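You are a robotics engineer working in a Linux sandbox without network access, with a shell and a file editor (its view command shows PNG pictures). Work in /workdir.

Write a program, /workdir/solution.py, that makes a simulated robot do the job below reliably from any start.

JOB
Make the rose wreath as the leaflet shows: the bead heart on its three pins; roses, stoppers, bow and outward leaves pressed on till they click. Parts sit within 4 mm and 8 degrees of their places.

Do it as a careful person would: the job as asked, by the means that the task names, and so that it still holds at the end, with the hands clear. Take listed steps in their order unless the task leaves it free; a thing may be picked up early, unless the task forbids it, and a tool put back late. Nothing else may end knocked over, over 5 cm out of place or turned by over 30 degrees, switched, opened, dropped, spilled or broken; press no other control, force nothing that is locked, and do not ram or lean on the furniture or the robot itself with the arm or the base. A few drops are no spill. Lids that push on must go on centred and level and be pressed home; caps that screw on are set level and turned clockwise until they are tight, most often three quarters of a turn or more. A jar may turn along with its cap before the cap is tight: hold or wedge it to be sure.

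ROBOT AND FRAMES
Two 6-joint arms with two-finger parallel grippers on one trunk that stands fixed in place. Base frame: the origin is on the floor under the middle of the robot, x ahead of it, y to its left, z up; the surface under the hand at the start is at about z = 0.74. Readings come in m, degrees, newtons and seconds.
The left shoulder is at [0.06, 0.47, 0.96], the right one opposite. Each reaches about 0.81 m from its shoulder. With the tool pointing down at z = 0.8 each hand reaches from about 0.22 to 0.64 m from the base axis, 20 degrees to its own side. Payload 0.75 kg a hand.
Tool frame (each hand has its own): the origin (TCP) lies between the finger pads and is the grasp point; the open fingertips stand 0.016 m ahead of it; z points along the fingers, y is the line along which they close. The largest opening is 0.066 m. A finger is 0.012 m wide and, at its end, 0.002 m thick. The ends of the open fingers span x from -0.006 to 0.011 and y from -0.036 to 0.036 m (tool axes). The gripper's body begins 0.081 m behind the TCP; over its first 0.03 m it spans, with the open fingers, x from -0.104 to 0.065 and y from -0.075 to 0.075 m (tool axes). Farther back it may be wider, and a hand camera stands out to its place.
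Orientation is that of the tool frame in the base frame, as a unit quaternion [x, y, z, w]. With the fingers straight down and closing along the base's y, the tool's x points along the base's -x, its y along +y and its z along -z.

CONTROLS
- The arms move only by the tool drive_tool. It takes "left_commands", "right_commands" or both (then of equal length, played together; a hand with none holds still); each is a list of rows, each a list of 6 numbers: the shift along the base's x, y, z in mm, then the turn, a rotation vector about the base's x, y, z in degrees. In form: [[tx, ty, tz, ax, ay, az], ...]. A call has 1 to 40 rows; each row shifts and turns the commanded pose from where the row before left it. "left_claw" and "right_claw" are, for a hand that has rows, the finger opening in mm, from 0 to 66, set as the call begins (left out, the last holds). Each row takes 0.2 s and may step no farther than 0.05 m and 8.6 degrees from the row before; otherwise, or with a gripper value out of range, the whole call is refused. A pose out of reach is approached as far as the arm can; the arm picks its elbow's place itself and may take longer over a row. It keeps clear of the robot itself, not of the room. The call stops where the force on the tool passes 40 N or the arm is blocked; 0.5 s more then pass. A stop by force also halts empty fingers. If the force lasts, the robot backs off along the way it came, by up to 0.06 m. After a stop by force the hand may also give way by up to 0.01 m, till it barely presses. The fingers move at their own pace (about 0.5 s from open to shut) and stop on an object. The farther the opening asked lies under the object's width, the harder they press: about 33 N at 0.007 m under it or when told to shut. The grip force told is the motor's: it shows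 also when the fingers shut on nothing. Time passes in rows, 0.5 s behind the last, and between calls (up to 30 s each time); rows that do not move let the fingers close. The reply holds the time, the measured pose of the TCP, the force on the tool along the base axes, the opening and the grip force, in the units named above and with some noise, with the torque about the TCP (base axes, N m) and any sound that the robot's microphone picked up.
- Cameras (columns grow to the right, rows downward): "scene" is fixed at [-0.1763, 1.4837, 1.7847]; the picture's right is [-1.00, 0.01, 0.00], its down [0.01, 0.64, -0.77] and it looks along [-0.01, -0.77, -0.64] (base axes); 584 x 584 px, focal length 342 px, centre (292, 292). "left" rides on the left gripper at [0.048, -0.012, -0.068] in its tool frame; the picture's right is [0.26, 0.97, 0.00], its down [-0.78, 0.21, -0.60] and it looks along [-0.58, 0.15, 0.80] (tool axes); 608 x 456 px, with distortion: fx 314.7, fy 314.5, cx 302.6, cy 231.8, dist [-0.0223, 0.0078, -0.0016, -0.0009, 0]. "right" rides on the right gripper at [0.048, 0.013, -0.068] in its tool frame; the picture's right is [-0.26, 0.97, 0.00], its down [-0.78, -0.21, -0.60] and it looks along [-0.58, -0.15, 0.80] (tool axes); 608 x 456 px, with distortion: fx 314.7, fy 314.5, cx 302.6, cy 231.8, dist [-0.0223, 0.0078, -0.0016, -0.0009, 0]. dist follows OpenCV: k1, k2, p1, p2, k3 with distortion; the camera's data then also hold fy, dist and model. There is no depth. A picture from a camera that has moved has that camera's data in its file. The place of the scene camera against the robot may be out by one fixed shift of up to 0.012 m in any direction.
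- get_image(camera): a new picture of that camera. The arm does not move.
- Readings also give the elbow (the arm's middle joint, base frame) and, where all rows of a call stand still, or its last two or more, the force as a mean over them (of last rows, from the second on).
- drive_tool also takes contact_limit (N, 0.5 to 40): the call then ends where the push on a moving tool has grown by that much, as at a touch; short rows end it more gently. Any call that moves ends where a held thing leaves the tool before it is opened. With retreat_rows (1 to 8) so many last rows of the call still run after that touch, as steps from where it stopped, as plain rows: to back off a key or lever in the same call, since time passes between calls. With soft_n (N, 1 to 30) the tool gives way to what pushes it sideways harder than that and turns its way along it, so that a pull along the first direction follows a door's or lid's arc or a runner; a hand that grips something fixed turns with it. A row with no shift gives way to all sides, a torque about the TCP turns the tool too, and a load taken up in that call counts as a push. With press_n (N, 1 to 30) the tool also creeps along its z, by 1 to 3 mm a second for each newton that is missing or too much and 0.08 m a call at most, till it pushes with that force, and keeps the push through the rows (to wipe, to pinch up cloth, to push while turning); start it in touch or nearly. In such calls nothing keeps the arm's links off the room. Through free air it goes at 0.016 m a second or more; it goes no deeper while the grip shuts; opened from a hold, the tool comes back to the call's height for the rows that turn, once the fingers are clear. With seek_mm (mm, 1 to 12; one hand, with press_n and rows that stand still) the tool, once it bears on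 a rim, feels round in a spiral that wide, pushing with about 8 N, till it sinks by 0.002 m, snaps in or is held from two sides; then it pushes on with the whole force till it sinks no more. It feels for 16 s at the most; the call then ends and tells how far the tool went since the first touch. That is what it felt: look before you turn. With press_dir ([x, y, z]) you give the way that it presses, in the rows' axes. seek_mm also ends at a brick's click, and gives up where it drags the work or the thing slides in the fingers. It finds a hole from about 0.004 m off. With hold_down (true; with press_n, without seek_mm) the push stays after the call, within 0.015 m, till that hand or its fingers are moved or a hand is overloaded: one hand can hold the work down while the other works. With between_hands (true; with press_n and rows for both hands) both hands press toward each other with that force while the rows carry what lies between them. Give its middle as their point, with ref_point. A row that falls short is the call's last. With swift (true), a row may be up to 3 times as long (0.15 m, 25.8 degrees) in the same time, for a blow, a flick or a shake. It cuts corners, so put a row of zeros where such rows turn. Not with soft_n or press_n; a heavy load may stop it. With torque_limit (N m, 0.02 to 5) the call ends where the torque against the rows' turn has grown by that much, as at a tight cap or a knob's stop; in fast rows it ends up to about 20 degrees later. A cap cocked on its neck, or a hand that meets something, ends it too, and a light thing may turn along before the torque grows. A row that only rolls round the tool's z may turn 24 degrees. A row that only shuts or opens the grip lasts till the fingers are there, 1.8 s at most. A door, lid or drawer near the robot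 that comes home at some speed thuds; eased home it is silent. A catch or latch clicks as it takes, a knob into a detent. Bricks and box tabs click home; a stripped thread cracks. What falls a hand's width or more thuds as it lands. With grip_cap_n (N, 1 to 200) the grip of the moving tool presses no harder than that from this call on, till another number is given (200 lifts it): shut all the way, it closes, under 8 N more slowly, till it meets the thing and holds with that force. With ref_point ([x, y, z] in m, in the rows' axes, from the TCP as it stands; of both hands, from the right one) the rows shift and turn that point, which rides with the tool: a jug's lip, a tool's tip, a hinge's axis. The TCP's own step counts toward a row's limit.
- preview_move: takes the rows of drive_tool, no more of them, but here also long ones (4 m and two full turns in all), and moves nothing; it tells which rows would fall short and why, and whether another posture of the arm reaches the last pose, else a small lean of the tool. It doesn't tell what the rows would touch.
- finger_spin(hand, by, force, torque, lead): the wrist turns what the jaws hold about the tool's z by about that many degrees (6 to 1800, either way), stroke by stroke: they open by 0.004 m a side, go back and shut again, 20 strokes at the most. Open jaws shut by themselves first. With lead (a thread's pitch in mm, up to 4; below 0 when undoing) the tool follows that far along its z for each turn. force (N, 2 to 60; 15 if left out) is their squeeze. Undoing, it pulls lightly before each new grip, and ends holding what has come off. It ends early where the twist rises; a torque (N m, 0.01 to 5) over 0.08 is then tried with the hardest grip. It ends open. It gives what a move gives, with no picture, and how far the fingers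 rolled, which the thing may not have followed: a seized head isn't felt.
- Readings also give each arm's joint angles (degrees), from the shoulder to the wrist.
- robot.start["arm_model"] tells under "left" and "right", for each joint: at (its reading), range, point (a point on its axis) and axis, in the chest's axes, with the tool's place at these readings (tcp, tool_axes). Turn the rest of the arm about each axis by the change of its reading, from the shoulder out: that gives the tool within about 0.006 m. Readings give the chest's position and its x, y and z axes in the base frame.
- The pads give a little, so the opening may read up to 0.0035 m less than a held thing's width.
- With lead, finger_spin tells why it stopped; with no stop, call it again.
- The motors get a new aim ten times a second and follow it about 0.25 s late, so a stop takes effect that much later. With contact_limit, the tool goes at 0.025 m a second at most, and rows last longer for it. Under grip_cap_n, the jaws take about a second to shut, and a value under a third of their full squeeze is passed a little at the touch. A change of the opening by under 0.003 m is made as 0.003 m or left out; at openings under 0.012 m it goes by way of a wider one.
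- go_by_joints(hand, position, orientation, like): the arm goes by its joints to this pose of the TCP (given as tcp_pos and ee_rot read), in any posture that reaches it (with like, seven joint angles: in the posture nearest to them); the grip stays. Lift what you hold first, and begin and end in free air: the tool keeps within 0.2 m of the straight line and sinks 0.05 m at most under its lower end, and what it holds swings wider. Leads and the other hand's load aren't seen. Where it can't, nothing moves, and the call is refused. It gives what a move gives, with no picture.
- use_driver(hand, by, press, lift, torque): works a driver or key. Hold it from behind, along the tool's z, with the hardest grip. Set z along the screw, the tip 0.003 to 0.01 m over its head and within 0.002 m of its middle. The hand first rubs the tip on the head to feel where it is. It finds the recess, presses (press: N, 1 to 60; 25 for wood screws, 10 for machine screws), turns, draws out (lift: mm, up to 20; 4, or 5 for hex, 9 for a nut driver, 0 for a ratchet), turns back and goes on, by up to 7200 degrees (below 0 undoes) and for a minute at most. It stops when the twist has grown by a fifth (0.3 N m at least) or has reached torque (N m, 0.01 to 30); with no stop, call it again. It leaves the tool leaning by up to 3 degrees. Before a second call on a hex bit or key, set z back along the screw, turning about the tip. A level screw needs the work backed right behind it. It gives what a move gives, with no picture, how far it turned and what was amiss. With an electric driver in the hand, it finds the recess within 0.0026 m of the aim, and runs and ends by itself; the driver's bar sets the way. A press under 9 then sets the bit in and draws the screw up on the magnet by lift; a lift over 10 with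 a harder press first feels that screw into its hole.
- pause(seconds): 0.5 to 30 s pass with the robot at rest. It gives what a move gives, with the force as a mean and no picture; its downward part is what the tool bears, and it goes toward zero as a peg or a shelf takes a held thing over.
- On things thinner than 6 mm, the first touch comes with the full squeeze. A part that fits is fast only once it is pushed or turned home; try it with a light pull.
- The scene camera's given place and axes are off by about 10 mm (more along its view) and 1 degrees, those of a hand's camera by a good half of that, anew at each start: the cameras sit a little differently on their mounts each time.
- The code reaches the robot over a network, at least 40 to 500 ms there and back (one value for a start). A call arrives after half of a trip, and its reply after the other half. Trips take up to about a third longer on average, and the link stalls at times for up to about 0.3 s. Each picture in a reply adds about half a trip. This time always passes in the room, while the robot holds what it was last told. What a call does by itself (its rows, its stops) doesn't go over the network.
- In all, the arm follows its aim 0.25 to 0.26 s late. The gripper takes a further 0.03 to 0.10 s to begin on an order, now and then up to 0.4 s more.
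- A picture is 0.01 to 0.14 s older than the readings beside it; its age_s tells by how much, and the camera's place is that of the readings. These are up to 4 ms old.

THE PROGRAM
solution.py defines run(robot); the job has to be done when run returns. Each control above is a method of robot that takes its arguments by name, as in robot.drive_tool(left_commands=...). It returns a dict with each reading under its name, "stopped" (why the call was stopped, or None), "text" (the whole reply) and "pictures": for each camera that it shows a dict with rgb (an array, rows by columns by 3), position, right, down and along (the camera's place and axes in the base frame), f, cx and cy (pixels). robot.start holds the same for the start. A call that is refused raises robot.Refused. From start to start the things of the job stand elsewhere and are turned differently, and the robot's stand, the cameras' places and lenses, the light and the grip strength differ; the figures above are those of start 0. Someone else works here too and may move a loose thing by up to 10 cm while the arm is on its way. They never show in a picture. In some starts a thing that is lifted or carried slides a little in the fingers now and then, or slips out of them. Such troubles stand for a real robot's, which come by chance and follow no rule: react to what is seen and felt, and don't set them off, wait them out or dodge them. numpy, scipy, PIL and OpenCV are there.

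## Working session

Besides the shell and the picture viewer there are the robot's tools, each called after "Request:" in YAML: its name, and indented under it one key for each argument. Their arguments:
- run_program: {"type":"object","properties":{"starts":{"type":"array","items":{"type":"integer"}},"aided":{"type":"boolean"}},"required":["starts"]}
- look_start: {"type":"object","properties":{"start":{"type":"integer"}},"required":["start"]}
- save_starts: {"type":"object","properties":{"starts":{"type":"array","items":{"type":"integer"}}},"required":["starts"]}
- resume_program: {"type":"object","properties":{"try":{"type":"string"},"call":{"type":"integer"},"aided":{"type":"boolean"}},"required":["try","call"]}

Start 0 reads:
clock: 0.0
left_tcp_pos: [0.3275, 0.1341, 1.004]
left_ee_rot: [0.001, 1.0, 0.01, -0.007]
left_ft_force: [-0.1, -0.2, -0.1]
left_wrist_torque: [0.0, 0.0, 0.01]
left_grip_width: 0.0659
left_grasp_force: 0.0
left_joint angles: [51.5, 15.1, 0.0, 80.7, 0.0, 85.5, 51.3]
left_elbow: [0.145, 0.3641, 1.2341]
right_tcp_pos: [0.2709, -0.1012, 1.0563]
right_ee_rot: [-0.002, 1.0, -0.01, -0.006]
right_ft_force: [-0.3, 0.6, -0.4]
right_wrist_torque: [0.0, -0.02, -0.03]
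right_grip_width: 0.0659
right_grasp_force: 0.1
right_joint angles: [60.2, 13.9, 0.0, 72.4, 0.1, 94.9, 60.0]
right_elbow: [0.1238, -0.3571, 1.237]
chest position: [0.0001, 0.0001, 0.9598]
chest axes: [[1.0, -0.0002, 0.0], [0.0002, 1.0, 0.0], [0.0, 0.0, 1.0]]
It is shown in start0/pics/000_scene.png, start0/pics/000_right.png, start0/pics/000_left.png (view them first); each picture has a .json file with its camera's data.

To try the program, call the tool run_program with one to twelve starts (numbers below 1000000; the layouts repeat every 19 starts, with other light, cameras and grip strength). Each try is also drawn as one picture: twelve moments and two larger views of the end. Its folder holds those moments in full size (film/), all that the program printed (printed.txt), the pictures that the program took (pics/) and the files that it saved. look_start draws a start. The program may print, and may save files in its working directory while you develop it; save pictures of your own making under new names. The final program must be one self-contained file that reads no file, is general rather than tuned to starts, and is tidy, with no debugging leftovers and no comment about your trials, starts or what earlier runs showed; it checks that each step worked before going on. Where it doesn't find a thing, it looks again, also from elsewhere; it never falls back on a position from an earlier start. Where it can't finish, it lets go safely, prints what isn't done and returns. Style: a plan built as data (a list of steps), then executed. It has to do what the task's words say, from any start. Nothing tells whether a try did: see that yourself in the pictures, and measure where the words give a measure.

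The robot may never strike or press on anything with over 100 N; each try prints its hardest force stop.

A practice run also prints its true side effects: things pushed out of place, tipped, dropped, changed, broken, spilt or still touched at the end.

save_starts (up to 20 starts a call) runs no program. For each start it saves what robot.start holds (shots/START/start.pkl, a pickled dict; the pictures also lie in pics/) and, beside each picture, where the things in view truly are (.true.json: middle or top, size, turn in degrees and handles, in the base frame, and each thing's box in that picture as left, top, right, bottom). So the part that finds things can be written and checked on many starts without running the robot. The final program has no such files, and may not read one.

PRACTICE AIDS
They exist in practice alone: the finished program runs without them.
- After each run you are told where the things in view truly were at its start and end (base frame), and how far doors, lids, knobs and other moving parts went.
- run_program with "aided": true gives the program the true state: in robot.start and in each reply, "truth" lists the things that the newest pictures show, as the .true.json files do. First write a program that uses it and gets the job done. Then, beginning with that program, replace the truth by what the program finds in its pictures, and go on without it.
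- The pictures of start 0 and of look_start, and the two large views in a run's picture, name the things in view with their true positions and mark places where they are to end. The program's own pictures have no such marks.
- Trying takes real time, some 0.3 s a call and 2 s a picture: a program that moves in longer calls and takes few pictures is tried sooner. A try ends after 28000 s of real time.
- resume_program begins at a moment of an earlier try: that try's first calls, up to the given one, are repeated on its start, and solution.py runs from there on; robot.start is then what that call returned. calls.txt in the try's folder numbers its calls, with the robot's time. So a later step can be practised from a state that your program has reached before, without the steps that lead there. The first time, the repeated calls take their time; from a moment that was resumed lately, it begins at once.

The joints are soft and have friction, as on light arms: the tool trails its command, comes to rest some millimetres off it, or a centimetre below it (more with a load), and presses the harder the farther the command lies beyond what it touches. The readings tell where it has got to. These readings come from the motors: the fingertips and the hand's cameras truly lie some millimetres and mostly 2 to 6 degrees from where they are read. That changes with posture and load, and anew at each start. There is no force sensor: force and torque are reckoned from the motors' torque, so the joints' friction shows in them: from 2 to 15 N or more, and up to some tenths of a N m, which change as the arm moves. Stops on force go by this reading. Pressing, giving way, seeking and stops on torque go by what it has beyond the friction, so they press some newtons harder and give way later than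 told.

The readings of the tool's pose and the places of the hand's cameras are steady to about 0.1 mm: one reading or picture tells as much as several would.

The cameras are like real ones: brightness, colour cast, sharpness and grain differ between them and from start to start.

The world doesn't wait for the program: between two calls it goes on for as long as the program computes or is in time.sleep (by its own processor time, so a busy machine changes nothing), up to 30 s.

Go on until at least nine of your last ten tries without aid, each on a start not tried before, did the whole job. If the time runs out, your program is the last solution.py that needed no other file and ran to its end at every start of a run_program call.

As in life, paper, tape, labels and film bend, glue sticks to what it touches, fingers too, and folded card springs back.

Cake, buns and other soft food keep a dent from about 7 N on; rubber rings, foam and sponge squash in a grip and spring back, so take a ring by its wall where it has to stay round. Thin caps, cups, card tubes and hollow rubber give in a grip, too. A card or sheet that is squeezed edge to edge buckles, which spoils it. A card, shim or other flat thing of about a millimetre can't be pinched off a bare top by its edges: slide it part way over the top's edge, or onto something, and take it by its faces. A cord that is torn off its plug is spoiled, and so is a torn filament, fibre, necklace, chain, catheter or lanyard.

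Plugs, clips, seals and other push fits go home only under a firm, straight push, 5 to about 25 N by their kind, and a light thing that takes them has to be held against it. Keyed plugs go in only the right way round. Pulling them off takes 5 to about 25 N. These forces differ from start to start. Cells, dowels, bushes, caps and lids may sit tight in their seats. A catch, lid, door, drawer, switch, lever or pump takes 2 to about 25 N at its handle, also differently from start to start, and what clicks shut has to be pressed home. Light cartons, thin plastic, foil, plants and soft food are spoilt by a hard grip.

```bash
cd /workdir; ls -laR . | head -50; cat start0/pics/*.json; nproc; free -g; python3 -c "import sys, numpy, scipy, cv2, PIL; print(sys.version, numpy.__version__, scipy.__version__, cv2.__version__, PIL.__version__)"
```

```text
.:
total 16
drwxr-xr-x  4 agent agent 4096 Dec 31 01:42 .
drwxr-xr-x 22 root  root  4096 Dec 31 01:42 ..
drwxr-xr-x  2 agent agent 4096 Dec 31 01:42 pics
drwxr-xr-x  3 agent agent 4096 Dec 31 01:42 start0

./pics:
total 8
drwxr-xr-x 2 agent agent 4096 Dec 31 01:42 .
drwxr-xr-x 4 agent agent 4096 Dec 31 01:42 ..

./start0:
total 12
drwxr-xr-x 3 agent agent 4096 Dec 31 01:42 .
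drwxr-xr-x 4 agent agent 4096 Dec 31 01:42 ..
drwxr-xr-x 2 agent agent 4096 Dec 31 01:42 pics

./start0/pics:
total 1328
drwxr-xr-x 2 agent agent   4096 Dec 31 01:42 .
drwxr-xr-x 3 agent agent   4096 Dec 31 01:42 ..
-rw-r--r-- 1 agent agent    277 Jan  1  1970 000_left.json
-rw-r--r-- 1 agent agent 398281 Jan  1  1970 000_left.png
-rw-r--r-- 1 agent agent    280 Jan  1  1970 000_right.json
-rw-r--r-- 1 agent agent 405234 Jan  1  1970 000_right.png
-rw-r--r-- 1 agent agent    198 Jan  1  1970 000_scene.json
-rw-r--r-- 1 agent agent 529541 Jan  1  1970 000_scene.png
{"position": [0.2809, 0.1198, 1.0732], "right": [-0.2549, 0.9667, 0.0218], "down": [0.785, 0.1937, 0.5884], "along": [0.5646, 0.1671, -0.8082], "f": 314.7, "cx": 302.6, "cy": 231.8, "fy": 314.5, "dist": [-0.0223, 0.0078, -0.0016, -0.0009, 0], "model": "radial", "age_s": 0.117}{"position": [0.2249, -0.0872, 1.1241], "right": [0.2518, 0.9675, -0.0219], "down": [0.7843, -0.1907, 0.5903], "along": [0.567, -0.1657, -0.8069], "f": 314.7, "cx": 302.6, "cy": 231.8, "fy": 314.5, "dist": [-0.0223, 0.0078, -0.0016, -0.0009, 0], "model": "radial", "age_s": 0.113}{"position": [-0.1763, 1.4837, 1.7847], "right": [-0.9999, 0.0142, 0.0], "down": [0.009, 0.6373, -0.7706], "along": [-0.0109, -0.7705, -0.6373], "f": 341.5, "cx": 292.0, "cy": 292.0, "age_s": 0.108}2
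               total        used        free      shared  buff/cache   available
Mem:               3           0           3           0           0           3
Swap:              0           0           0
3.13.15 (main, Aug  5 2026, 12:25:43) [GCC 15.3.0] 2.3.5 1.16.1 4.12.0 12.3.0
```

View /workdir/start0/pics/000_scene.png

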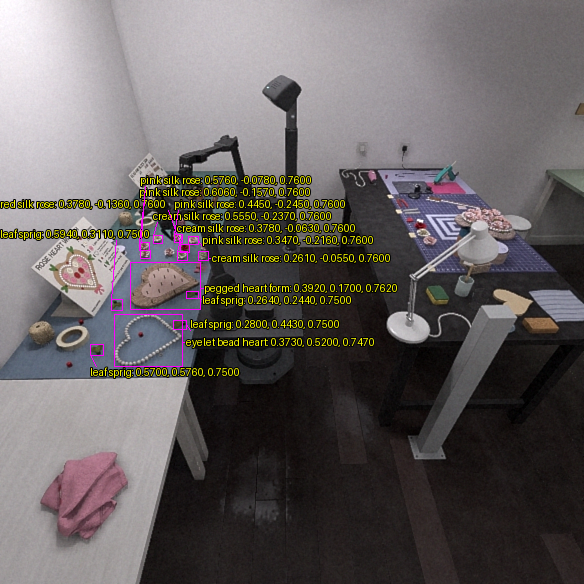

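View /workdir/start0/pics/000_right.png

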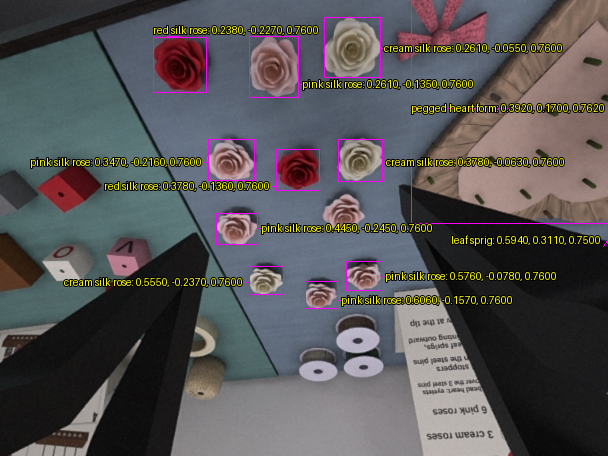

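View /workdir/start0/pics/000_left.png

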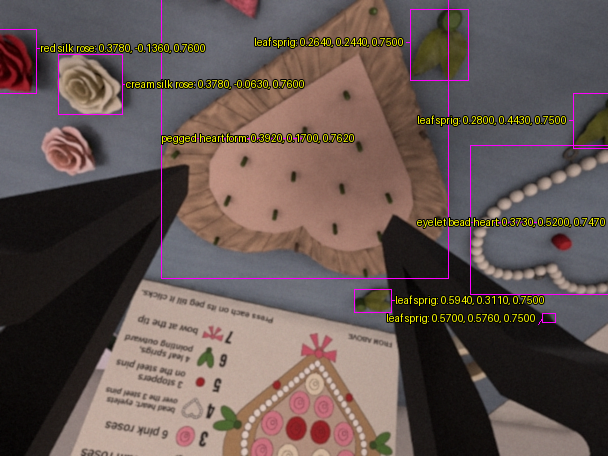

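Request:
save_starts:
  starts: [0,1,2,3,4,5,6,7,8,9,10,11,12,13,14,15,16,17,18]

```text
shots/0: start.pkl, pics/000_scene.true.json, pics/000_right.true.json, pics/000_left.true.json
shots/1: start.pkl, pics/000_scene.true.json, pics/000_right.true.json, pics/000_left.true.json
shots/2: start.pkl, pics/000_scene.true.json, pics/000_right.true.json, pics/000_left.true.json
shots/3: start.pkl, pics/000_scene.true.json, pics/000_right.true.json, pics/000_left.true.json
shots/4: start.pkl, pics/000_scene.true.json, pics/000_right.true.json, pics/000_left.true.json
shots/5: start.pkl, pics/000_scene.true.json, pics/000_right.true.json, pics/000_left.true.json
shots/6: start.pkl, pics/000_scene.true.json, pics/000_right.true.json, pics/000_left.true.json
shots/7: start.pkl, pics/000_scene.true.json, pics/000_right.true.json, pics/000_left.true.json
shots/8: start.pkl, pics/000_scene.true.json, pics/000_right.true.json, pics/000_left.true.json
shots/9: start.pkl, pics/000_scene.true.json, pics/000_right.true.json, pics/000_left.true.json
shots/10: start.pkl, pics/000_scene.true.json, pics/000_right.true.json, pics/000_left.true.json
shots/11: start.pkl, pics/000_scene.true.json, pics/000_right.true.json, pics/000_left.true.json
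shots/12: start.pkl, pics/000_scene.true.json, pics/000_right.true.json, pics/000_left.true.json
shots/13: start.pkl, pics/000_scene.true.json, pics/000_right.true.json, pics/000_left.true.json
shots/14: start.pkl, pics/000_scene.true.json, pics/000_right.true.json, pics/000_left.true.json
shots/15: start.pkl, pics/000_scene.true.json, pics/000_right.true.json, pics/000_left.true.json
shots/16: start.pkl, pics/000_scene.true.json, pics/000_right.true.json, pics/000_left.true.json
shots/17: start.pkl, pics/000_scene.true.json, pics/000_right.true.json, pics/000_left.true.json
shots/18: start.pkl, pics/000_scene.true.json, pics/000_right.true.json, pics/000_left.true.json
```

Request:
look_start:
  start: 1

```text
clock: 0.0
left_tcp_pos: [0.3498, 0.0462, 1.0121]
left_ee_rot: [0.003, 1.0, 0.01, -0.007]
left_ft_force: [0.2, 0.5, -0.5]
left_wrist_torque: [0.0, 0.0, -0.03]
left_grip_width: 0.0659
left_grasp_force: 0.0
left_joint angles: [55.7, 35.0, 0.0, 47.3, 0.0, 99.1, 55.3]
left_elbow: [0.185, 0.288, 1.172]
right_tcp_pos: [0.3438, -0.2931, 1.0664]
right_ee_rot: [-0.002, 1.0, -0.005, -0.008]
right_ft_force: [0.1, -0.4, -0.6]
right_wrist_torque: [0.02, 0.03, 0.0]
right_grip_width: 0.0659
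right_grasp_force: 0.0
right_joint angles: [31.9, -4.0, 0.0, 93.5, 0.0, 91.6, 31.7]
right_elbow: [0.0931, -0.45, 1.2629]
chest position: [-0.0, 0.0, 0.9599]
chest axes: [[1.0, 0.0, 0.0], [0.0, 1.0, 0.0], [0.0, 0.0, 1.0]]
pictures: runs/002_start1/pics/000_scene.png, runs/002_start1/pics/000_right.png, runs/002_start1/pics/000_left.png
```

```bash
cd /workdir; ls shots/0 shots/0/pics; cat shots/0/pics/*.true.json; python3 -c "
import pickle
d=pickle.load(open('shots/0/start.pkl','rb'))
for k,v in d.items():
    if k=='pictures':
        for c,p in v.items(): print(c,{a:(b.shape if a=='rgb' else b) for a,b in p.items()})
    else: print(k,repr(v))
"
```

```text
shots/0:
pics
start.pkl

shots/0/pics:
000_left.json
000_left.png
000_left.true.json
000_right.json
000_right.png
000_right.true.json
000_scene.json
000_scene.png
000_scene.true.json
{"time_s": 0.0, "things": [{"name": "pegged heart form", "centre": [0.392, 0.17, 0.762], "size": [0.339, 0.302, 0.044], "yaw": -90.0, "tilt": 0, "foot_top_z": [0.74, 0.784], "box": [161, -3, 448, 278]}, {"name": "leaf sprig", "centre": [0.28, 0.443, 0.75], "size": [0.047, 0.055, 0.019], "yaw": -76.0, "tilt": 0, "foot_top_z": [0.74, 0.759], "box": [573, 93, 614, 148]}, {"name": "leaf sprig", "centre": [0.264, 0.244, 0.75], "size": [0.047, 0.055, 0.019], "yaw": -80.0, "tilt": 0, "foot_top_z": [0.74, 0.759], "box": [410, 9, 468, 80]}, {"name": "leaf sprig", "centre": [0.57, 0.576, 0.75], "size": [0.047, 0.055, 0.019], "yaw": -151.0, "tilt": 0, "foot_top_z": [0.74, 0.759], "box": [542, 313, 555, 322]}, {"name": "leaf sprig", "centre": [0.594, 0.311, 0.75], "size": [0.047, 0.055, 0.019], "yaw": 27.0, "tilt": 0, "foot_top_z": [0.74, 0.759], "box": [354, 289, 391, 312]}, {"name": "eyelet bead heart", "centre": [0.373, 0.52, 0.747], "size": [0.276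, 0.246, 0.015], "yaw": -88.0, "tilt": 0, "foot_top_z": [0.74, 0.755], "box": [470, 145, 614, 294]}, {"name": "cream silk rose", "centre": [0.378, -0.063, 0.76], "size": [0.045, 0.045, 0.04], "yaw": -17.0, "tilt": 0, "foot_top_z": [0.74, 0.78], "box": [58, 54, 122, 114]}, {"name": "cream silk rose", "centre": [0.261, -0.055, 0.76], "size": [0.045, 0.045, 0.04], "yaw": -43.0, "tilt": 0, "foot_top_z": [0.74, 0.78]}, {"name": "cream silk rose", "centre": [0.555, -0.237, 0.76], "size": [0.045, 0.045, 0.04], "yaw": -19.0, "tilt": 0, "foot_top_z": [0.74, 0.78]}, {"name": "pink silk rose", "centre": [0.261, -0.135, 0.76], "size": [0.045, 0.045, 0.04], "yaw": 51.0, "tilt": 0, "foot_top_z": [0.74, 0.78]}, {"name": "pink silk rose", "centre": [0.445, -0.245, 0.76], "size": [0.045, 0.045, 0.04], "yaw": 2.0, "tilt": 0, "foot_top_z": [0.74, 0.78]}, {"name": "red silk rose", "centre": [0.238, -0.227, 0.76], "size": [0.045, 0.045, 0.04], "yaw": 146.0, "tilt": 0, "foot_top_z": [0.74, 0.78]}, {"name": "red silk rose", "centre": [0.378, -0.136, 0.76], "size": [0.045, 0.045, 0.04], "yaw": 170.0, "tilt": 0, "foot_top_z": [0.74, 0.78], "box": [-11, 29, 36, 93]}, {"name": "pink silk rose", "centre": [0.606, -0.157, 0.76], "size": [0.045, 0.045, 0.04], "yaw": -16.0, "tilt": 0, "foot_top_z": [0.74, 0.78]}, {"name": "pink silk rose", "centre": [0.576, -0.078, 0.76], "size": [0.045, 0.045, 0.04], "yaw": -92.0, "tilt": 0, "foot_top_z": [0.74, 0.78]}, {"name": "pink silk rose", "centre": [0.347, -0.216, 0.76], "size": [0.045, 0.045, 0.04], "yaw": -53.0, "tilt": 0, "foot_top_z": [0.74, 0.78]}]}{"time_s": 0.0, "things": [{"name": "pegged heart form", "centre": [0.392, 0.17, 0.762], "size": [0.339, 0.302, 0.044], "yaw": -90.0, "tilt": 0, "foot_top_z": [0.74, 0.784], "box": [411, -3, 614, 223]}, {"name":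 "leaf sprig", "centre": [0.28, 0.443, 0.75], "size": [0.047, 0.055, 0.019], "yaw": -76.0, "tilt": 0, "foot_top_z": [0.74, 0.759]}, {"name": "leaf sprig", "centre": [0.264, 0.244, 0.75], "size": [0.047, 0.055, 0.019], "yaw": -80.0, "tilt": 0, "foot_top_z": [0.74, 0.759]}, {"name": "leaf sprig", "centre": [0.57, 0.576, 0.75], "size": [0.047, 0.055, 0.019], "yaw": -151.0, "tilt": 0, "foot_top_z": [0.74, 0.759]}, {"name": "leaf sprig", "centre": [0.594, 0.311, 0.75], "size": [0.047, 0.055, 0.019], "yaw": 27.0, "tilt": 0, "foot_top_z": [0.74, 0.759], "box": [607, 238, 614, 243]}, {"name": "eyelet bead heart", "centre": [0.373, 0.52, 0.747], "size": [0.276, 0.246, 0.015], "yaw": -88.0, "tilt": 0, "foot_top_z": [0.74, 0.755]}, {"name": "cream silk rose", "centre": [0.378, -0.063, 0.76], "size": [0.045, 0.045, 0.04], "yaw": -17.0, "tilt": 0, "foot_top_z": [0.74, 0.78], "box": [338, 139, 382, 181]}, {"name": "cream silk rose", "centre": [0.261, -0.055, 0.76], "size": [0.045, 0.045, 0.04], "yaw": -43.0, "tilt": 0, "foot_top_z": [0.74, 0.78], "box": [324, 17, 380, 77]}, {"name": "cream silk rose", "centre": [0.555, -0.237, 0.76], "size": [0.045, 0.045, 0.04], "yaw": -19.0, "tilt": 0, "foot_top_z": [0.74, 0.78], "box": [249, 266, 283, 294]}, {"name": "pink silk rose", "centre": [0.261, -0.135, 0.76], "size": [0.045, 0.045, 0.04], "yaw": 51.0, "tilt": 0, "foot_top_z": [0.74, 0.78], "box": [249, 36, 298, 97]}, {"name": "pink silk rose", "centre": [0.445, -0.245, 0.76], "size": [0.045, 0.045, 0.04], "yaw": 2.0, "tilt": 0, "foot_top_z": [0.74, 0.78], "box": [216, 213, 257, 244]}, {"name": "red silk rose", "centre": [0.238, -0.227, 0.76], "size": [0.045, 0.045, 0.04], "yaw": 146.0, "tilt": 0, "foot_top_z": [0.74, 0.78], "box": [153, 37, 206, 92]}, {"name": "red silk rose", "centre": [0.378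, -0.136, 0.76], "size": [0.045, 0.045, 0.04], "yaw": 170.0, "tilt": 0, "foot_top_z": [0.74, 0.78], "box": [276, 149, 319, 190]}, {"name": "pink silk rose", "centre": [0.606, -0.157, 0.76], "size": [0.045, 0.045, 0.04], "yaw": -16.0, "tilt": 0, "foot_top_z": [0.74, 0.78], "box": [305, 281, 337, 308]}, {"name": "pink silk rose", "centre": [0.576, -0.078, 0.76], "size": [0.045, 0.045, 0.04], "yaw": -92.0, "tilt": 0, "foot_top_z": [0.74, 0.78], "box": [346, 261, 381, 290]}, {"name": "pink silk rose", "centre": [0.347, -0.216, 0.76], "size": [0.045, 0.045, 0.04], "yaw": -53.0, "tilt": 0, "foot_top_z": [0.74, 0.78], "box": [208, 139, 254, 180]}]}{"time_s": 0.0, "things": [{"name": "pegged heart form", "centre": [0.392, 0.17, 0.762], "size": [0.339, 0.302, 0.044], "yaw": -90.0, "tilt": 0, "foot_top_z": [0.74, 0.784], "box": [130, 262, 200, 309]}, {"name": "leaf sprig", "centre": [0.28, 0.443, 0.75], "size": [0.047, 0.055, 0.019], "yaw": -76.0, "tilt": 0, "foot_top_z": [0.74, 0.759], "box": [173, 320, 186, 329]}, {"name": "leaf sprig", "centre": [0.264, 0.244, 0.75], "size": [0.047, 0.055, 0.019], "yaw": -80.0, "tilt": 0, "foot_top_z": [0.74, 0.759], "box": [186, 291, 198, 298]}, {"name": "leaf sprig", "centre": [0.57, 0.576, 0.75], "size": [0.047, 0.055, 0.019], "yaw": -151.0, "tilt": 0, "foot_top_z": [0.74, 0.759], "box": [90, 344, 103, 355]}, {"name": "leaf sprig", "centre": [0.594, 0.311, 0.75], "size": [0.047, 0.055, 0.019], "yaw": 27.0, "tilt": 0, "foot_top_z": [0.74, 0.759], "box": [111, 299, 122, 310]}, {"name": "eyelet bead heart", "centre": [0.373, 0.52, 0.747], "size": [0.276, 0.246, 0.015], "yaw": -88.0, "tilt": 0, "foot_top_z": [0.74, 0.755], "box": [114, 314, 182, 366]}, {"name": "cream silk rose", "centre": [0.378, -0.063, 0.76], "size": [0.045, 0.045, 0.04], "yaw":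 -17.0, "tilt": 0, "foot_top_z": [0.74, 0.78], "box": [177, 251, 187, 260]}, {"name": "cream silk rose", "centre": [0.261, -0.055, 0.76], "size": [0.045, 0.045, 0.04], "yaw": -43.0, "tilt": 0, "foot_top_z": [0.74, 0.78], "box": [198, 251, 208, 260]}, {"name": "cream silk rose", "centre": [0.555, -0.237, 0.76], "size": [0.045, 0.045, 0.04], "yaw": -19.0, "tilt": 0, "foot_top_z": [0.74, 0.78], "box": [153, 235, 162, 243]}, {"name": "pink silk rose", "centre": [0.261, -0.135, 0.76], "size": [0.045, 0.045, 0.04], "yaw": 51.0, "tilt": 0, "foot_top_z": [0.74, 0.78]}, {"name": "pink silk rose", "centre": [0.445, -0.245, 0.76], "size": [0.045, 0.045, 0.04], "yaw": 2.0, "tilt": 0, "foot_top_z": [0.74, 0.78], "box": [174, 234, 182, 242]}, {"name": "red silk rose", "centre": [0.238, -0.227, 0.76], "size": [0.045, 0.045, 0.04], "yaw": 146.0, "tilt": 0, "foot_top_z": [0.74, 0.78]}, {"name": "red silk rose", "centre": [0.378, -0.136, 0.76], "size": [0.045, 0.045, 0.04], "yaw": 170.0, "tilt": 0, "foot_top_z": [0.74, 0.78], "box": [180, 244, 189, 252]}, {"name": "pink silk rose", "centre": [0.606, -0.157, 0.76], "size": [0.045, 0.045, 0.04], "yaw": -16.0, "tilt": 0, "foot_top_z": [0.74, 0.78], "box": [139, 242, 149, 250]}, {"name": "pink silk rose", "centre": [0.576, -0.078, 0.76], "size": [0.045, 0.045, 0.04], "yaw": -92.0, "tilt": 0, "foot_top_z": [0.74, 0.78], "box": [140, 250, 150, 258]}, {"name": "pink silk rose", "centre": [0.347, -0.216, 0.76], "size": [0.045, 0.045, 0.04], "yaw": -53.0, "tilt": 0, "foot_top_z": [0.74, 0.78], "box": [188, 236, 198, 244]}]}stopped None
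text 'clock: 0.0\nleft_tcp_pos: [0.3275, 0.1341, 1.004]\nleft_ee_rot: [0.001, 1.0, 0.01, -0.007]\nleft_ft_force: [-0.1, -0.2, -0.1]\nleft_wrist_torque: [0.0, 0.0, 0.01]\nleft_grip_width: 0.0659\nleft_grasp_force: 0.0\nleft_joint angles: [51.5, 15.1, 0.0, 80.7, 0.0, 85.5, 51.3]\nleft_elbow: [0.145, 0.3641, 1.2341]\nright_tcp_pos: [0.2709, -0.1012, 1.0563]\nright_ee_rot: [-0.002, 1.0, -0.01, -0.006]\nright_ft_force: [-0.3, 0.6, -0.4]\nright_wrist_torque: [0.0, -0.02, -0.03]\nright_grip_width: 0.0659\nright_grasp_force: 0.1\nright_joint angles: [60.2, 13.9, 0.0, 72.4, 0.1, 94.9, 60.0]\nright_elbow: [0.1238, -0.3571, 1.237]\nchest position: [0.0001, 0.0001, 0.9598]\nchest axes: [[1.0, -0.0002, 0.0], [0.0002, 1.0, 0.0], [0.0, 0.0, 1.0]]'
clock 0.0
left_tcp_pos [0.3275, 0.1341, 1.004]
left_ee_rot [0.001, 1.0, 0.01, -0.007]
left_ft_force [-0.1, -0.2, -0.1]
left_wrist_torque [0.0, 0.0, 0.01]
left_grip_width 0.0659
left_grasp_force 0.0
left_joint angles [51.5, 15.1, 0.0, 80.7, 0.0, 85.5, 51.3]
left_elbow [0.145, 0.3641, 1.2341]
right_tcp_pos [0.2709, -0.1012, 1.0563]
right_ee_rot [-0.002, 1.0, -0.01, -0.006]
right_ft_force [-0.3, 0.6, -0.4]
right_wrist_torque [0.0, -0.02, -0.03]
right_grip_width 0.0659
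right_grasp_force 0.1
right_joint angles [60.2, 13.9, 0.0, 72.4, 0.1, 94.9, 60.0]
right_elbow [0.1238, -0.3571, 1.237]
chest position [0.0001, 0.0001, 0.9598]
chest axes [[1.0, -0.0002, 0.0], [0.0002, 1.0, 0.0], [0.0, 0.0, 1.0]]
scene {'position': array([-0.1763,  1.4837,  1.7847]), 'right': array([-0.9999,  0.0142,  0.    ]), 'down': array([ 0.009 ,  0.6373, -0.7706]), 'along': array([-0.0109, -0.7705, -0.6373]), 'f': 341.5, 'cx': 292.0, 'cy': 292.0, 'age_s': 0.108, 'rgb': (584, 584, 3)}
right {'position': array([ 0.2249, -0.0872,  1.1241]), 'right': array([ 0.2518,  0.9675, -0.0219]), 'down': array([ 0.7843, -0.1907,  0.5903]), 'along': array([ 0.567 , -0.1657, -0.8069]), 'f': 314.7, 'cx': 302.6, 'cy': 231.8, 'fy': 314.5, 'dist': array([-0.0223,  0.0078, -0.0016, -0.0009,  0.    ]), 'model': 'radial', 'age_s': 0.113, 'rgb': (456, 608, 3)}
left {'position': array([0.2809, 0.1198, 1.0732]), 'right': array([-0.2549,  0.9667,  0.0218]), 'down': array([0.785 , 0.1937, 0.5884]), 'along': array([ 0.5646,  0.1671, -0.8082]), 'f': 314.7, 'cx': 302.6, 'cy': 231.8, 'fy': 314.5, 'dist': array([-0.0223,  0.0078, -0.0016, -0.0009,  0.    ]), 'model': 'radial', 'age_s': 0.117, 'rgb': (456, 608, 3)}
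arm_model {'left': {'at': [51.47, 15.09, 0.0, 80.74, -0.01, 85.54, 51.32], 'range': [[-175.0, 175.0], [-104.0, 70.0], [0.0, 0.0], [2.0, 178.0], [-175.0, 175.0], [-105.0, 126.0], [-175.0, 175.0]], 'point': [[0.06, 0.47, -0.048], [0.06, 0.47, 0.0], [0.06, 0.47, 0.0], [0.1445, 0.3639, 0.2742], [0.2684, 0.2083, 0.2539], [0.3303, 0.1304, 0.2437], [0.3288, 0.1324, 0.139]], 'axis': [[0.0, 0.0, -1.0], [0.7823, 0.6229, 0.0], [0.0, 0.0, 0.0], [0.7823, 0.6229, 0.0], [-0.6197, 0.7783, 0.1015], [0.7823, 0.6229, 0.0002], [0.0147, -0.0188, 0.9997]], 'slides': [False, False, False, False, False, False, False], 'tcp': [0.3275, 0.1342, 0.044], 'tool_axes': [[-0.9999, 0.0017, 0.014], [0.002, 0.9998, 0.0187], [-0.0139, 0.0188, -0.9997]]}, 'right': {'at': [60.22, 13.92, 0.0, 72.43, 0.07, 94.92, 59.98], 'range': [[-175.0, 175.0], [-104.0, 70.0], [0.0, 0.0], [2.0, 178.0], [-175.0, 175.0], [-105.0, 126.0], [-175.0, 175.0]], 'point': [[0.06, -0.47, -0.0481], [0.06, -0.47, 0.0], [0.06, -0.47, 0.0], [0.1246, -0.3572, 0.2769], [0.2237, -0.184, 0.2896], [0.2733, -0.0973, 0.2959], [0.272, -0.0993, 0.1912]], 'axis': [[0.0, 0.0, 1.0], [-0.8679, 0.4967, 0.0], [0.0, 0.0, 0.0], [-0.8679, 0.4967, 0.0], [0.4957, 0.8661, 0.0636], [-0.8679, 0.4967, 0.0013], [-0.0122, -0.0187, -0.9998]], 'slides': [False, False, False, False, False, False, False], 'tcp': [0.2709, -0.1011, 0.0962], 'tool_axes': [[-0.9999, -0.0033, 0.0114], [-0.0035, 0.9998, -0.0187], [-0.0114, -0.0187, -0.9998]]}}
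```

View /workdir/runs/002_start1/pics/000_scene.png

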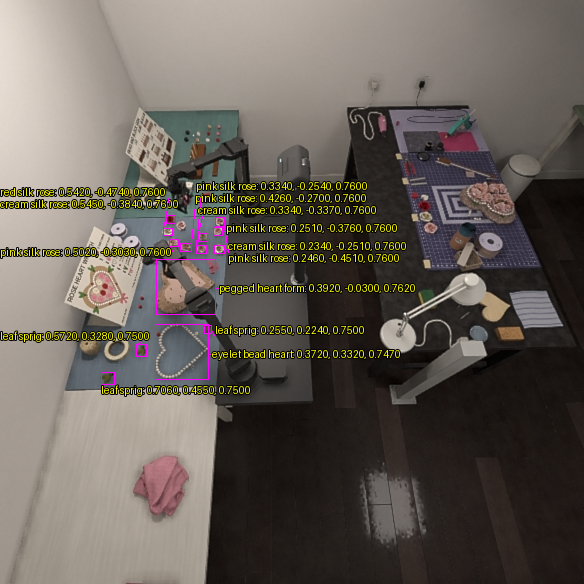

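View /workdir/runs/002_start1/pics/000_left.png

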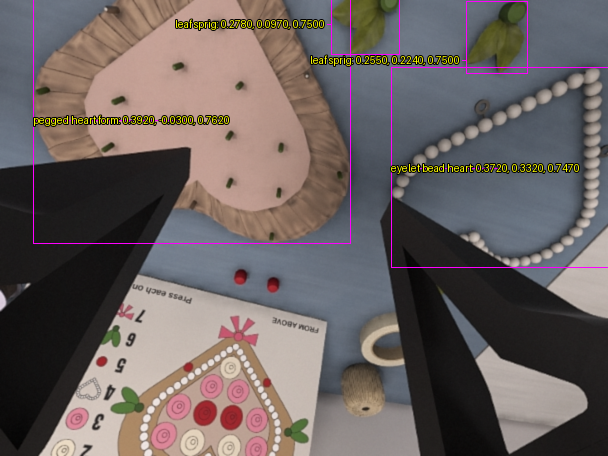

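View /workdir/runs/002_start1/pics/000_right.png

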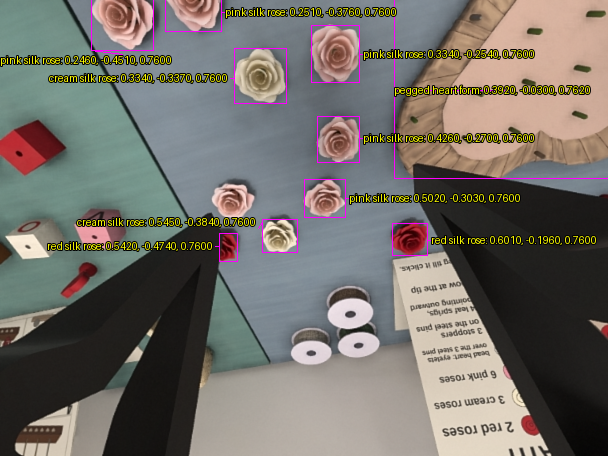

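```bash
cd /workdir; mkdir -p tools view; cat > tools/sheet.py <<'E'
import sys, numpy as np
from PIL import Image, ImageDraw
def sheet(paths, out, cols=3, scale=1.0, crop=None, labels=None):
    ims=[]
    for i,p in enumerate(paths):
        im=Image.open(p).convert('RGB') if isinstance(p,str) else Image.fromarray(p)
        if crop: im=im.crop(crop)
        im=im.resize((int(im.width*scale),int(im.height*scale)),Image.LANCZOS)
        ImageDraw.Draw(im).text((3,3),labels[i] if labels else (p[-40:] if isinstance(p,str) else str(i)),fill=(255,255,0))
        ims.append(im)
    w=max(i.width for i in ims);h=max(i.height for i in ims)
    rows=(len(ims)+cols-1)//cols
    S=Image.new('RGB',(w*cols,h*rows))
    for i,im in enumerate(ims): S.paste(im,((i%cols)*w,(i//cols)*h))
    S.save(out)
if __name__=='__main__':
    sheet(sys.argv[4:],sys.argv[1],int(sys.argv[2]),float(sys.argv[3]))
E
python3 - <<'E'
import sys; sys.path.insert(0,'tools')
from sheet import sheet
import json,pickle
sheet([f'shots/{i}/pics/000_scene.png' for i in range(19)],'view/scenes.png',5,0.65)
sheet([f'shots/{i}/pics/000_left.png' for i in range(19)],'view/lefts.png',4,0.7)
for i in range(19):
    d=pickle.load(open(f'shots/{i}/start.pkl','rb'))
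    th={}
    for c in ['scene','left','right']:
        for t in json.load(open(f'shots/{i}/pics/000_{c}.true.json'))['things']:
            th[(t['name'],tuple(t['centre']))]=t
    print(i,d['left_tcp_pos'],d['right_tcp_pos'],d['pictures']['scene']['position'],d['pictures']['scene']['f'], d['pictures']['left']['f'], d['arm_model']['left']['point'][1])
    for k,t in th.items():
        if 'rose' not in k[0]: print('   ',t['name'],t['centre'],t['yaw'],t['size'] if 'leaf' not in k[0] else '')
    print('    roses',[(k[0][0],k[1][0],k[1][1]) for k in th if 'rose' in k[0]])
E
```

```text
0 [0.3275, 0.1341, 1.004] [0.2709, -0.1012, 1.0563] [-0.1763  1.4837  1.7847] 341.5 314.7 [0.06, 0.47, 0.0]
    pegged heart form [0.392, 0.17, 0.762] -90.0 [0.339, 0.302, 0.044]
    leaf sprig [0.28, 0.443, 0.75] -76.0 
    leaf sprig [0.264, 0.244, 0.75] -80.0 
    leaf sprig [0.57, 0.576, 0.75] -151.0 
    leaf sprig [0.594, 0.311, 0.75] 27.0 
    eyelet bead heart [0.373, 0.52, 0.747] -88.0 [0.276, 0.246, 0.015]
    roses [('c', 0.378, -0.063), ('c', 0.261, -0.055), ('c', 0.555, -0.237), ('p', 0.261, -0.135), ('p', 0.445, -0.245), ('r', 0.238, -0.227), ('r', 0.378, -0.136), ('p', 0.606, -0.157), ('p', 0.576, -0.078), ('p', 0.347, -0.216)]
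1 [0.3498, 0.0462, 1.0121] [0.3438, -0.2931, 1.0664] [-0.1377  0.8389  2.3063] 330.9 314.7 [0.06, 0.47, 0.0]
    pegged heart form [0.392, -0.03, 0.762] -90.0 [0.339, 0.302, 0.044]
    leaf sprig [0.255, 0.224, 0.75] -85.0 
    leaf sprig [0.278, 0.097, 0.75] -130.0 
    leaf sprig [0.572, 0.328, 0.75] -7.0 
    leaf sprig [0.706, 0.455, 0.75] -48.0 
    eyelet bead heart [0.372, 0.332, 0.747] -90.0 [0.276, 0.246, 0.015]
    roses [('c', 0.334, -0.337), ('c', 0.234, -0.251), ('c', 0.545, -0.384), ('p', 0.502, -0.303), ('p', 0.426, -0.27), ('r', 0.542, -0.474), ('r', 0.601, -0.196), ('p', 0.334, -0.254), ('p', 0.251, -0.376), ('p', 0.246, -0.451)]
2 [0.3276, 0.1341, 1.0514] [0.306, -0.1784, 1.0768] [-0.4934  1.476   2.1945] 399.4 314.7 [0.06, 0.47, 0.0]
    pegged heart form [0.356, 0.07, 0.762] -90.0 [0.339, 0.302, 0.044]
    leaf sprig [0.256, 0.297, 0.75] -84.0 
    leaf sprig [0.255, 0.177, 0.75] -132.0 
    leaf sprig [0.524, 0.342, 0.75] 121.0 
    leaf sprig [0.56, 0.517, 0.75] -77.0 
    eyelet bead heart [0.34, 0.427, 0.747] -87.0 [0.276, 0.246, 0.015]
    roses [('c', 0.503, -0.315), ('c', 0.358, -0.179), ('c', 0.425, -0.326), ('p', 0.246, -0.208), ('p', 0.558, -0.123), ('r', 0.235, -0.363), ('r', 0.436, -0.185), ('p', 0.523, -0.236), ('p', 0.61, -0.314), ('p', 0.317, -0.348)]
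3 [0.2683, 0.1106, 1.0639] [0.3687, -0.196, 1.0365] [-0.0663  1.5361  1.3723] 329.0 314.7 [0.06, 0.47, 0.0]
    pegged heart form [0.392, 0.07, 0.762] -90.0 [0.339, 0.302, 0.044]
    leaf sprig [0.352, 0.399, 0.75] -108.0 
    leaf sprig [0.305, 0.189, 0.75] -101.0 
    leaf sprig [0.636, 0.54, 0.75] 14.0 
    leaf sprig [0.573, 0.425, 0.75] -90.0 
    eyelet bead heart [0.37, 0.408, 0.747] -90.0 [0.276, 0.246, 0.015]
    roses [('c', 0.429, -0.146), ('c', 0.25, -0.233), ('c', 0.529, -0.189), ('p', 0.597, -0.284), ('p', 0.633, -0.183), ('r', 0.288, -0.315), ('r', 0.372, -0.38), ('p', 0.339, -0.167), ('p', 0.258, -0.145), ('p', 0.44, -0.228)]
4 [0.2724, 0.0984, 1.078] [0.3657, -0.202, 1.0325] [0.0346 1.4481 1.4145] 345.5 314.7 [0.06, 0.47, 0.0]
    pegged heart form [0.392, 0.07, 0.762] -90.0 [0.339, 0.302, 0.044]
    leaf sprig [0.255, 0.32, 0.75] -80.0 
    leaf sprig [0.327, 0.215, 0.75] -84.0 
    leaf sprig [0.577, 0.466, 0.75] 90.0 
    leaf sprig [0.536, 0.309, 0.75] 84.0 
    eyelet bead heart [0.356, 0.415, 0.747] -89.0 [0.276, 0.246, 0.015]
    roses [('c', 0.515, -0.327), ('c', 0.323, -0.151), ('c', 0.467, -0.176), ('p', 0.298, -0.282), ('p', 0.394, -0.22), ('r', 0.336, -0.359), ('r', 0.602, -0.284), ('p', 0.552, -0.167), ('p', 0.521, -0.252), ('p', 0.443, -0.293)]
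5 [0.3432, 0.084, 1.0238] [0.4471, -0.298, 0.9892] [-0.9989 -1.1409  1.9343] 343.1 314.7 [0.06, 0.47, 0.0]
    pegged heart form [0.392, 0.07, 0.762] -90.0 [0.339, 0.302, 0.044]
    leaf sprig [0.243, 0.331, 0.75] -92.0 
    leaf sprig [0.253, 0.175, 0.75] -113.0 
    leaf sprig [0.562, 0.356, 0.75] 14.0 
    eyelet bead heart [0.354, 0.424, 0.747] -87.0 [0.276, 0.246, 0.015]
    red stopper [0.553, 0.431, 0.75] 150.0 [0.018, 0.018, 0.02]
    red stopper [0.429, 0.389, 0.75] -66.0 [0.018, 0.018, 0.02]
    roses [('c', 0.349, -0.191), ('c', 0.256, -0.156), ('c', 0.354, -0.398), ('p', 0.255, -0.239), ('p', 0.465, -0.151), ('r', 0.439, -0.271), ('p', 0.596, -0.338), ('p', 0.548, -0.228), ('p', 0.462, -0.37)]
6 [0.3449, 0.0759, 1.0018] [0.32, -0.1492, 1.0326] [-0.1715  1.8431  1.5122] 418.9 314.7 [0.06, 0.47, 0.0]
    pegged heart form [0.392, 0.07, 0.762] -90.0 [0.339, 0.302, 0.044]
    leaf sprig [0.251, 0.328, 0.75] -87.0 
    leaf sprig [0.294, 0.219, 0.75] -63.0 
    leaf sprig [0.548, 0.531, 0.75] -16.0 
    leaf sprig [0.598, 0.251, 0.75] 164.0 
    eyelet bead heart [0.37, 0.408, 0.747] -90.0 [0.276, 0.246, 0.015]
    roses [('c', 0.345, -0.26), ('c', 0.482, -0.231), ('c', 0.565, -0.254), ('p', 0.268, -0.235), ('p', 0.399, -0.35), ('r', 0.307, -0.324), ('r', 0.594, -0.166), ('p', 0.308, -0.152), ('p', 0.646, -0.324), ('p', 0.397, -0.172)]
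7 [0.2753, 0.0887, 1.0564] [0.3145, -0.1625, 1.0568] [-0.3357  1.7831  1.6869] 401.9 314.7 [0.06, 0.47, 0.0]
    pegged heart form [0.392, 0.07, 0.762] -90.0 [0.339, 0.302, 0.044]
    leaf sprig [0.27, 0.332, 0.75] -83.0 
    leaf sprig [0.267, 0.223, 0.75] -122.0 
    leaf sprig [0.608, 0.237, 0.75] 142.0 
    leaf sprig [0.559, 0.525, 0.75] 44.0 
    eyelet bead heart [0.361, 0.414, 0.747] -91.0 [0.276, 0.246, 0.015]
    roses [('c', 0.346, -0.242), ('c', 0.566, -0.163), ('c', 0.379, -0.344), ('p', 0.25, -0.27), ('p', 0.62, -0.245), ('r', 0.515, -0.329), ('r', 0.458, -0.228), ('p', 0.297, -0.161), ('p', 0.538, -0.262), ('p', 0.23, -0.37)]
8 [0.2848, 0.05, 1.0541] [0.3438, -0.2374, 1.0498] [-0.9836  1.1645  1.9034] 331.6 314.7 [0.06, 0.47, 0.0]
    pegged heart form [0.392, 0.07, 0.762] -90.0 [0.339, 0.302, 0.044]
    leaf sprig [0.248, 0.315, 0.75] -99.0 
    leaf sprig [0.284, 0.184, 0.75] -96.0 
    leaf sprig [0.53, 0.524, 0.75] 87.0 
    leaf sprig [0.541, 0.395, 0.75] 154.0 
    eyelet bead heart [0.359, 0.421, 0.747] -91.0 [0.276, 0.246, 0.015]
    roses [('c', 0.359, -0.233), ('c', 0.489, -0.276), ('c', 0.349, -0.165), ('p', 0.596, -0.058), ('p', 0.285, -0.348), ('r', 0.487, -0.183), ('r', 0.596, -0.365), ('p', 0.555, -0.282), ('p', 0.603, -0.146), ('p', 0.357, -0.335)]
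9 [0.3273, 0.1342, 0.997] [0.3671, -0.1997, 1.0217] [-0.0868  1.5209  1.3326] 328.3 314.7 [0.06, 0.47, 0.0]
    pegged heart form [0.392, 0.07, 0.762] -90.0 [0.339, 0.302, 0.044]
    leaf sprig [0.297, 0.294, 0.75] -82.0 
    leaf sprig [0.27, 0.158, 0.75] -80.0 
    leaf sprig [0.603, 0.535, 0.75] 24.0 
    leaf sprig [0.565, 0.427, 0.75] -44.0 
    eyelet bead heart [0.357, 0.423, 0.747] -85.0 [0.276, 0.246, 0.015]
    roses [('c', 0.342, -0.219), ('c', 0.268, -0.174), ('c', 0.542, -0.344), ('p', 0.378, -0.407), ('p', 0.637, -0.204), ('r', 0.248, -0.382), ('r', 0.555, -0.242), ('p', 0.364, -0.145), ('p', 0.591, -0.093), ('p', 0.339, -0.299)]
10 [0.3405, 0.0952, 1.0029] [0.412, -0.2167, 1.0002] [0.0312 1.4935 1.1752] 334.2 314.7 [0.06, 0.47, 0.0]
    pegged heart form [0.392, 0.07, 0.762] -90.0 [0.339, 0.302, 0.044]
    leaf sprig [0.272, 0.334, 0.75] -80.0 
    leaf sprig [0.32, 0.212, 0.75] -115.0 
    leaf sprig [0.577, 0.523, 0.75] -166.0 
    leaf sprig [0.576, 0.303, 0.75] -76.0 
    eyelet bead heart [0.37, 0.408, 0.747] -90.0 [0.276, 0.246, 0.015]
    roses [('c', 0.5, -0.229), ('c', 0.261, -0.155), ('c', 0.632, -0.36), ('p', 0.261, -0.235), ('p', 0.425, -0.147), ('r', 0.238, -0.357), ('r', 0.404, -0.24), ('p', 0.341, -0.155), ('p', 0.505, -0.324), ('p', 0.343, -0.335)]
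11 [0.3357, 0.1107, 1.0239] [0.3466, -0.2344, 1.0325] [-0.8084  1.1994  1.9907] 334.9 314.7 [0.06, 0.47, 0.0]
    pegged heart form [0.392, 0.07, 0.762] -90.0 [0.339, 0.302, 0.044]
    leaf sprig [0.247, 0.297, 0.75] -79.0 
    leaf sprig [0.257, 0.196, 0.75] -81.0 
    leaf sprig [0.645, 0.536, 0.75] 41.0 
    leaf sprig [0.61, 0.313, 0.75] -59.0 
    eyelet bead heart [0.353, 0.426, 0.747] -87.0 [0.276, 0.246, 0.015]
    roses [('c', 0.347, -0.262), ('c', 0.255, -0.156), ('c', 0.617, -0.257), ('p', 0.536, -0.154), ('r', 0.267, -0.309), ('r', 0.536, -0.247), ('p', 0.358, -0.169), ('p', 0.436, -0.24), ('p', 0.258, -0.389), ('p', 0.445, -0.349)]
12 [0.3446, 0.076, 0.9829] [0.3614, -0.2085, 1.0033] [-0.5624  1.11    2.0987] 345.5 314.7 [0.06, 0.47, 0.0]
    pegged heart form [0.392, 0.07, 0.762] -90.0 [0.339, 0.302, 0.044]
    leaf sprig [0.247, 0.3, 0.75] -92.0 
    leaf sprig [0.302, 0.191, 0.75] -79.0 
    leaf sprig [0.571, 0.543, 0.75] -134.0 
    leaf sprig [0.559, 0.333, 0.75] -82.0 
    eyelet bead heart [0.351, 0.428, 0.747] -95.0 [0.276, 0.246, 0.015]
    roses [('c', 0.401, -0.254), ('c', 0.239, -0.368), ('c', 0.613, -0.294), ('p', 0.32, -0.235), ('p', 0.431, -0.174), ('r', 0.24, -0.241), ('r', 0.59, -0.125), ('p', 0.282, -0.152), ('p', 0.502, -0.268), ('p', 0.445, -0.354)]
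13 [0.3324, 0.1203, 0.9862] [0.3444, -0.2366, 1.0444] [-0.0963  1.6888  1.8532] 428.0 314.7 [0.06, 0.47, 0.0]
    pegged heart form [0.392, 0.07, 0.762] -90.0 [0.339, 0.302, 0.044]
    leaf sprig [0.244, 0.347, 0.75] -91.0 
    leaf sprig [0.311, 0.195, 0.75] -67.0 
    leaf sprig [0.566, 0.501, 0.75] -46.0 
    leaf sprig [0.564, 0.368, 0.75] -58.0 
    eyelet bead heart [0.372, 0.432, 0.747] -89.0 [0.276, 0.246, 0.015]
    roses [('c', 0.342, -0.293), ('c', 0.256, -0.155), ('c', 0.586, -0.281), ('p', 0.247, -0.33), ('p', 0.466, -0.313), ('r', 0.243, -0.241), ('r', 0.574, -0.193), ('p', 0.44, -0.154), ('p', 0.49, -0.229), ('p', 0.541, -0.375)]
14 [0.2803, 0.0723, 1.0573] [0.3167, -0.1583, 1.0741] [-0.2099  1.349   1.7446] 330.1 314.7 [0.06, 0.47, 0.0]
    pegged heart form [0.392, 0.07, 0.762] -90.0 [0.339, 0.302, 0.044]
    leaf sprig [0.292, 0.295, 0.75] -80.0 
    leaf sprig [0.264, 0.139, 0.75] -94.0 
    leaf sprig [0.58, 0.514, 0.75] 7.0 
    leaf sprig [0.562, 0.417, 0.75] -132.0 
    eyelet bead heart [0.352, 0.434, 0.747] -90.0 [0.276, 0.246, 0.015]
    roses [('c', 0.362, -0.23), ('c', 0.289, -0.153), ('c', 0.502, -0.291), ('p', 0.264, -0.232), ('p', 0.427, -0.151), ('r', 0.271, -0.351), ('r', 0.361, -0.305), ('p', 0.609, -0.299), ('p', 0.521, -0.197), ('p', 0.603, -0.209)]
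15 [0.342, 0.0869, 0.9879] [0.4478, -0.3304, 1.0145] [-0.0272  1.3124  1.7513] 338.2 314.7 [0.06, 0.47, 0.0]
    pegged heart form [0.392, 0.07, 0.762] -90.0 [0.339, 0.302, 0.044]
    leaf sprig [0.255, 0.321, 0.75] -58.0 
    leaf sprig [0.263, 0.19, 0.75] -76.0 
    leaf sprig [0.583, 0.55, 0.75] 12.0 
    leaf sprig [0.566, 0.433, 0.75] -50.0 
    eyelet bead heart [0.348, 0.432, 0.747] -88.0 [0.276, 0.246, 0.015]
    roses [('c', 0.488, -0.151), ('c', 0.261, -0.155), ('c', 0.568, -0.38), ('p', 0.267, -0.239), ('p', 0.623, -0.266), ('r', 0.347, -0.341), ('r', 0.373, -0.243), ('p', 0.391, -0.17), ('p', 0.613, -0.174), ('p', 0.539, -0.23)]
16 [0.3466, 0.0676, 1.0255] [0.3224, -0.3034, 1.0773] [-1.016   1.2274  1.7603] 322.7 314.7 [0.06, 0.47, 0.0]
    pegged heart form [0.342, 0.02, 0.762] -90.0 [0.339, 0.302, 0.044]
    leaf sprig [0.303, 0.352, 0.75] -108.0 
    leaf sprig [0.499, 0.449, 0.75] -95.0 
    leaf sprig [0.5, 0.3, 0.75] -81.0 
    eyelet bead heart [0.307, 0.376, 0.747] -88.0 [0.276, 0.246, 0.015]
    red stopper [0.566, 0.288, 0.75] 159.0 [0.018, 0.018, 0.02]
    roses [('c', 0.308, -0.293), ('c', 0.31, -0.215), ('c', 0.44, -0.384), ('p', 0.425, -0.198), ('r', 0.225, -0.37), ('r', 0.341, -0.43), ('p', 0.588, -0.248), ('p', 0.556, -0.363), ('p', 0.397, -0.272), ('p', 0.501, -0.248)]
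17 [0.3399, 0.0939, 1.0] [0.4113, -0.2235, 0.9939] [-0.1413  0.9771  2.1795] 355.5 314.7 [0.06, 0.47, 0.0]
    pegged heart form [0.392, 0.07, 0.762] -90.0 [0.339, 0.302, 0.044]
    leaf sprig [0.252, 0.306, 0.75] -65.0 
    leaf sprig [0.269, 0.201, 0.75] -103.0 
    leaf sprig [0.55, 0.437, 0.75] 133.0 
    leaf sprig [0.598, 0.177, 0.75] -179.0 
    eyelet bead heart [0.345, 0.431, 0.747] -93.0 [0.276, 0.246, 0.015]
    roses [('c', 0.64, -0.212), ('c', 0.324, -0.364), ('c', 0.411, -0.317), ('p', 0.593, -0.092), ('p', 0.257, -0.151), ('r', 0.312, -0.235), ('r', 0.647, -0.354), ('p', 0.421, -0.149), ('p', 0.49, -0.259), ('p', 0.56, -0.341)]
18 [0.3886, 0.1511, 0.9798] [0.3574, -0.2165, 1.057] [-0.215   1.0669  2.0924] 345.4 314.7 [0.06, 0.47, 0.0]
    pegged heart form [0.392, 0.07, 0.762] -90.0 [0.339, 0.302, 0.044]
    leaf sprig [0.255, 0.32, 0.75] -91.0 
    leaf sprig [0.278, 0.175, 0.75] -73.0 
    leaf sprig [0.556, 0.465, 0.75] -106.0 
    leaf sprig [0.551, 0.355, 0.75] 20.0 
    eyelet bead heart [0.37, 0.408, 0.747] -90.0 [0.276, 0.246, 0.015]
    roses [('c', 0.458, -0.405), ('c', 0.316, -0.192), ('c', 0.589, -0.356), ('p', 0.591, -0.093), ('p', 0.492, -0.158), ('r', 0.271, -0.299), ('r', 0.64, -0.231), ('p', 0.485, -0.312), ('p', 0.4, -0.157), ('p', 0.395, -0.316)]
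```

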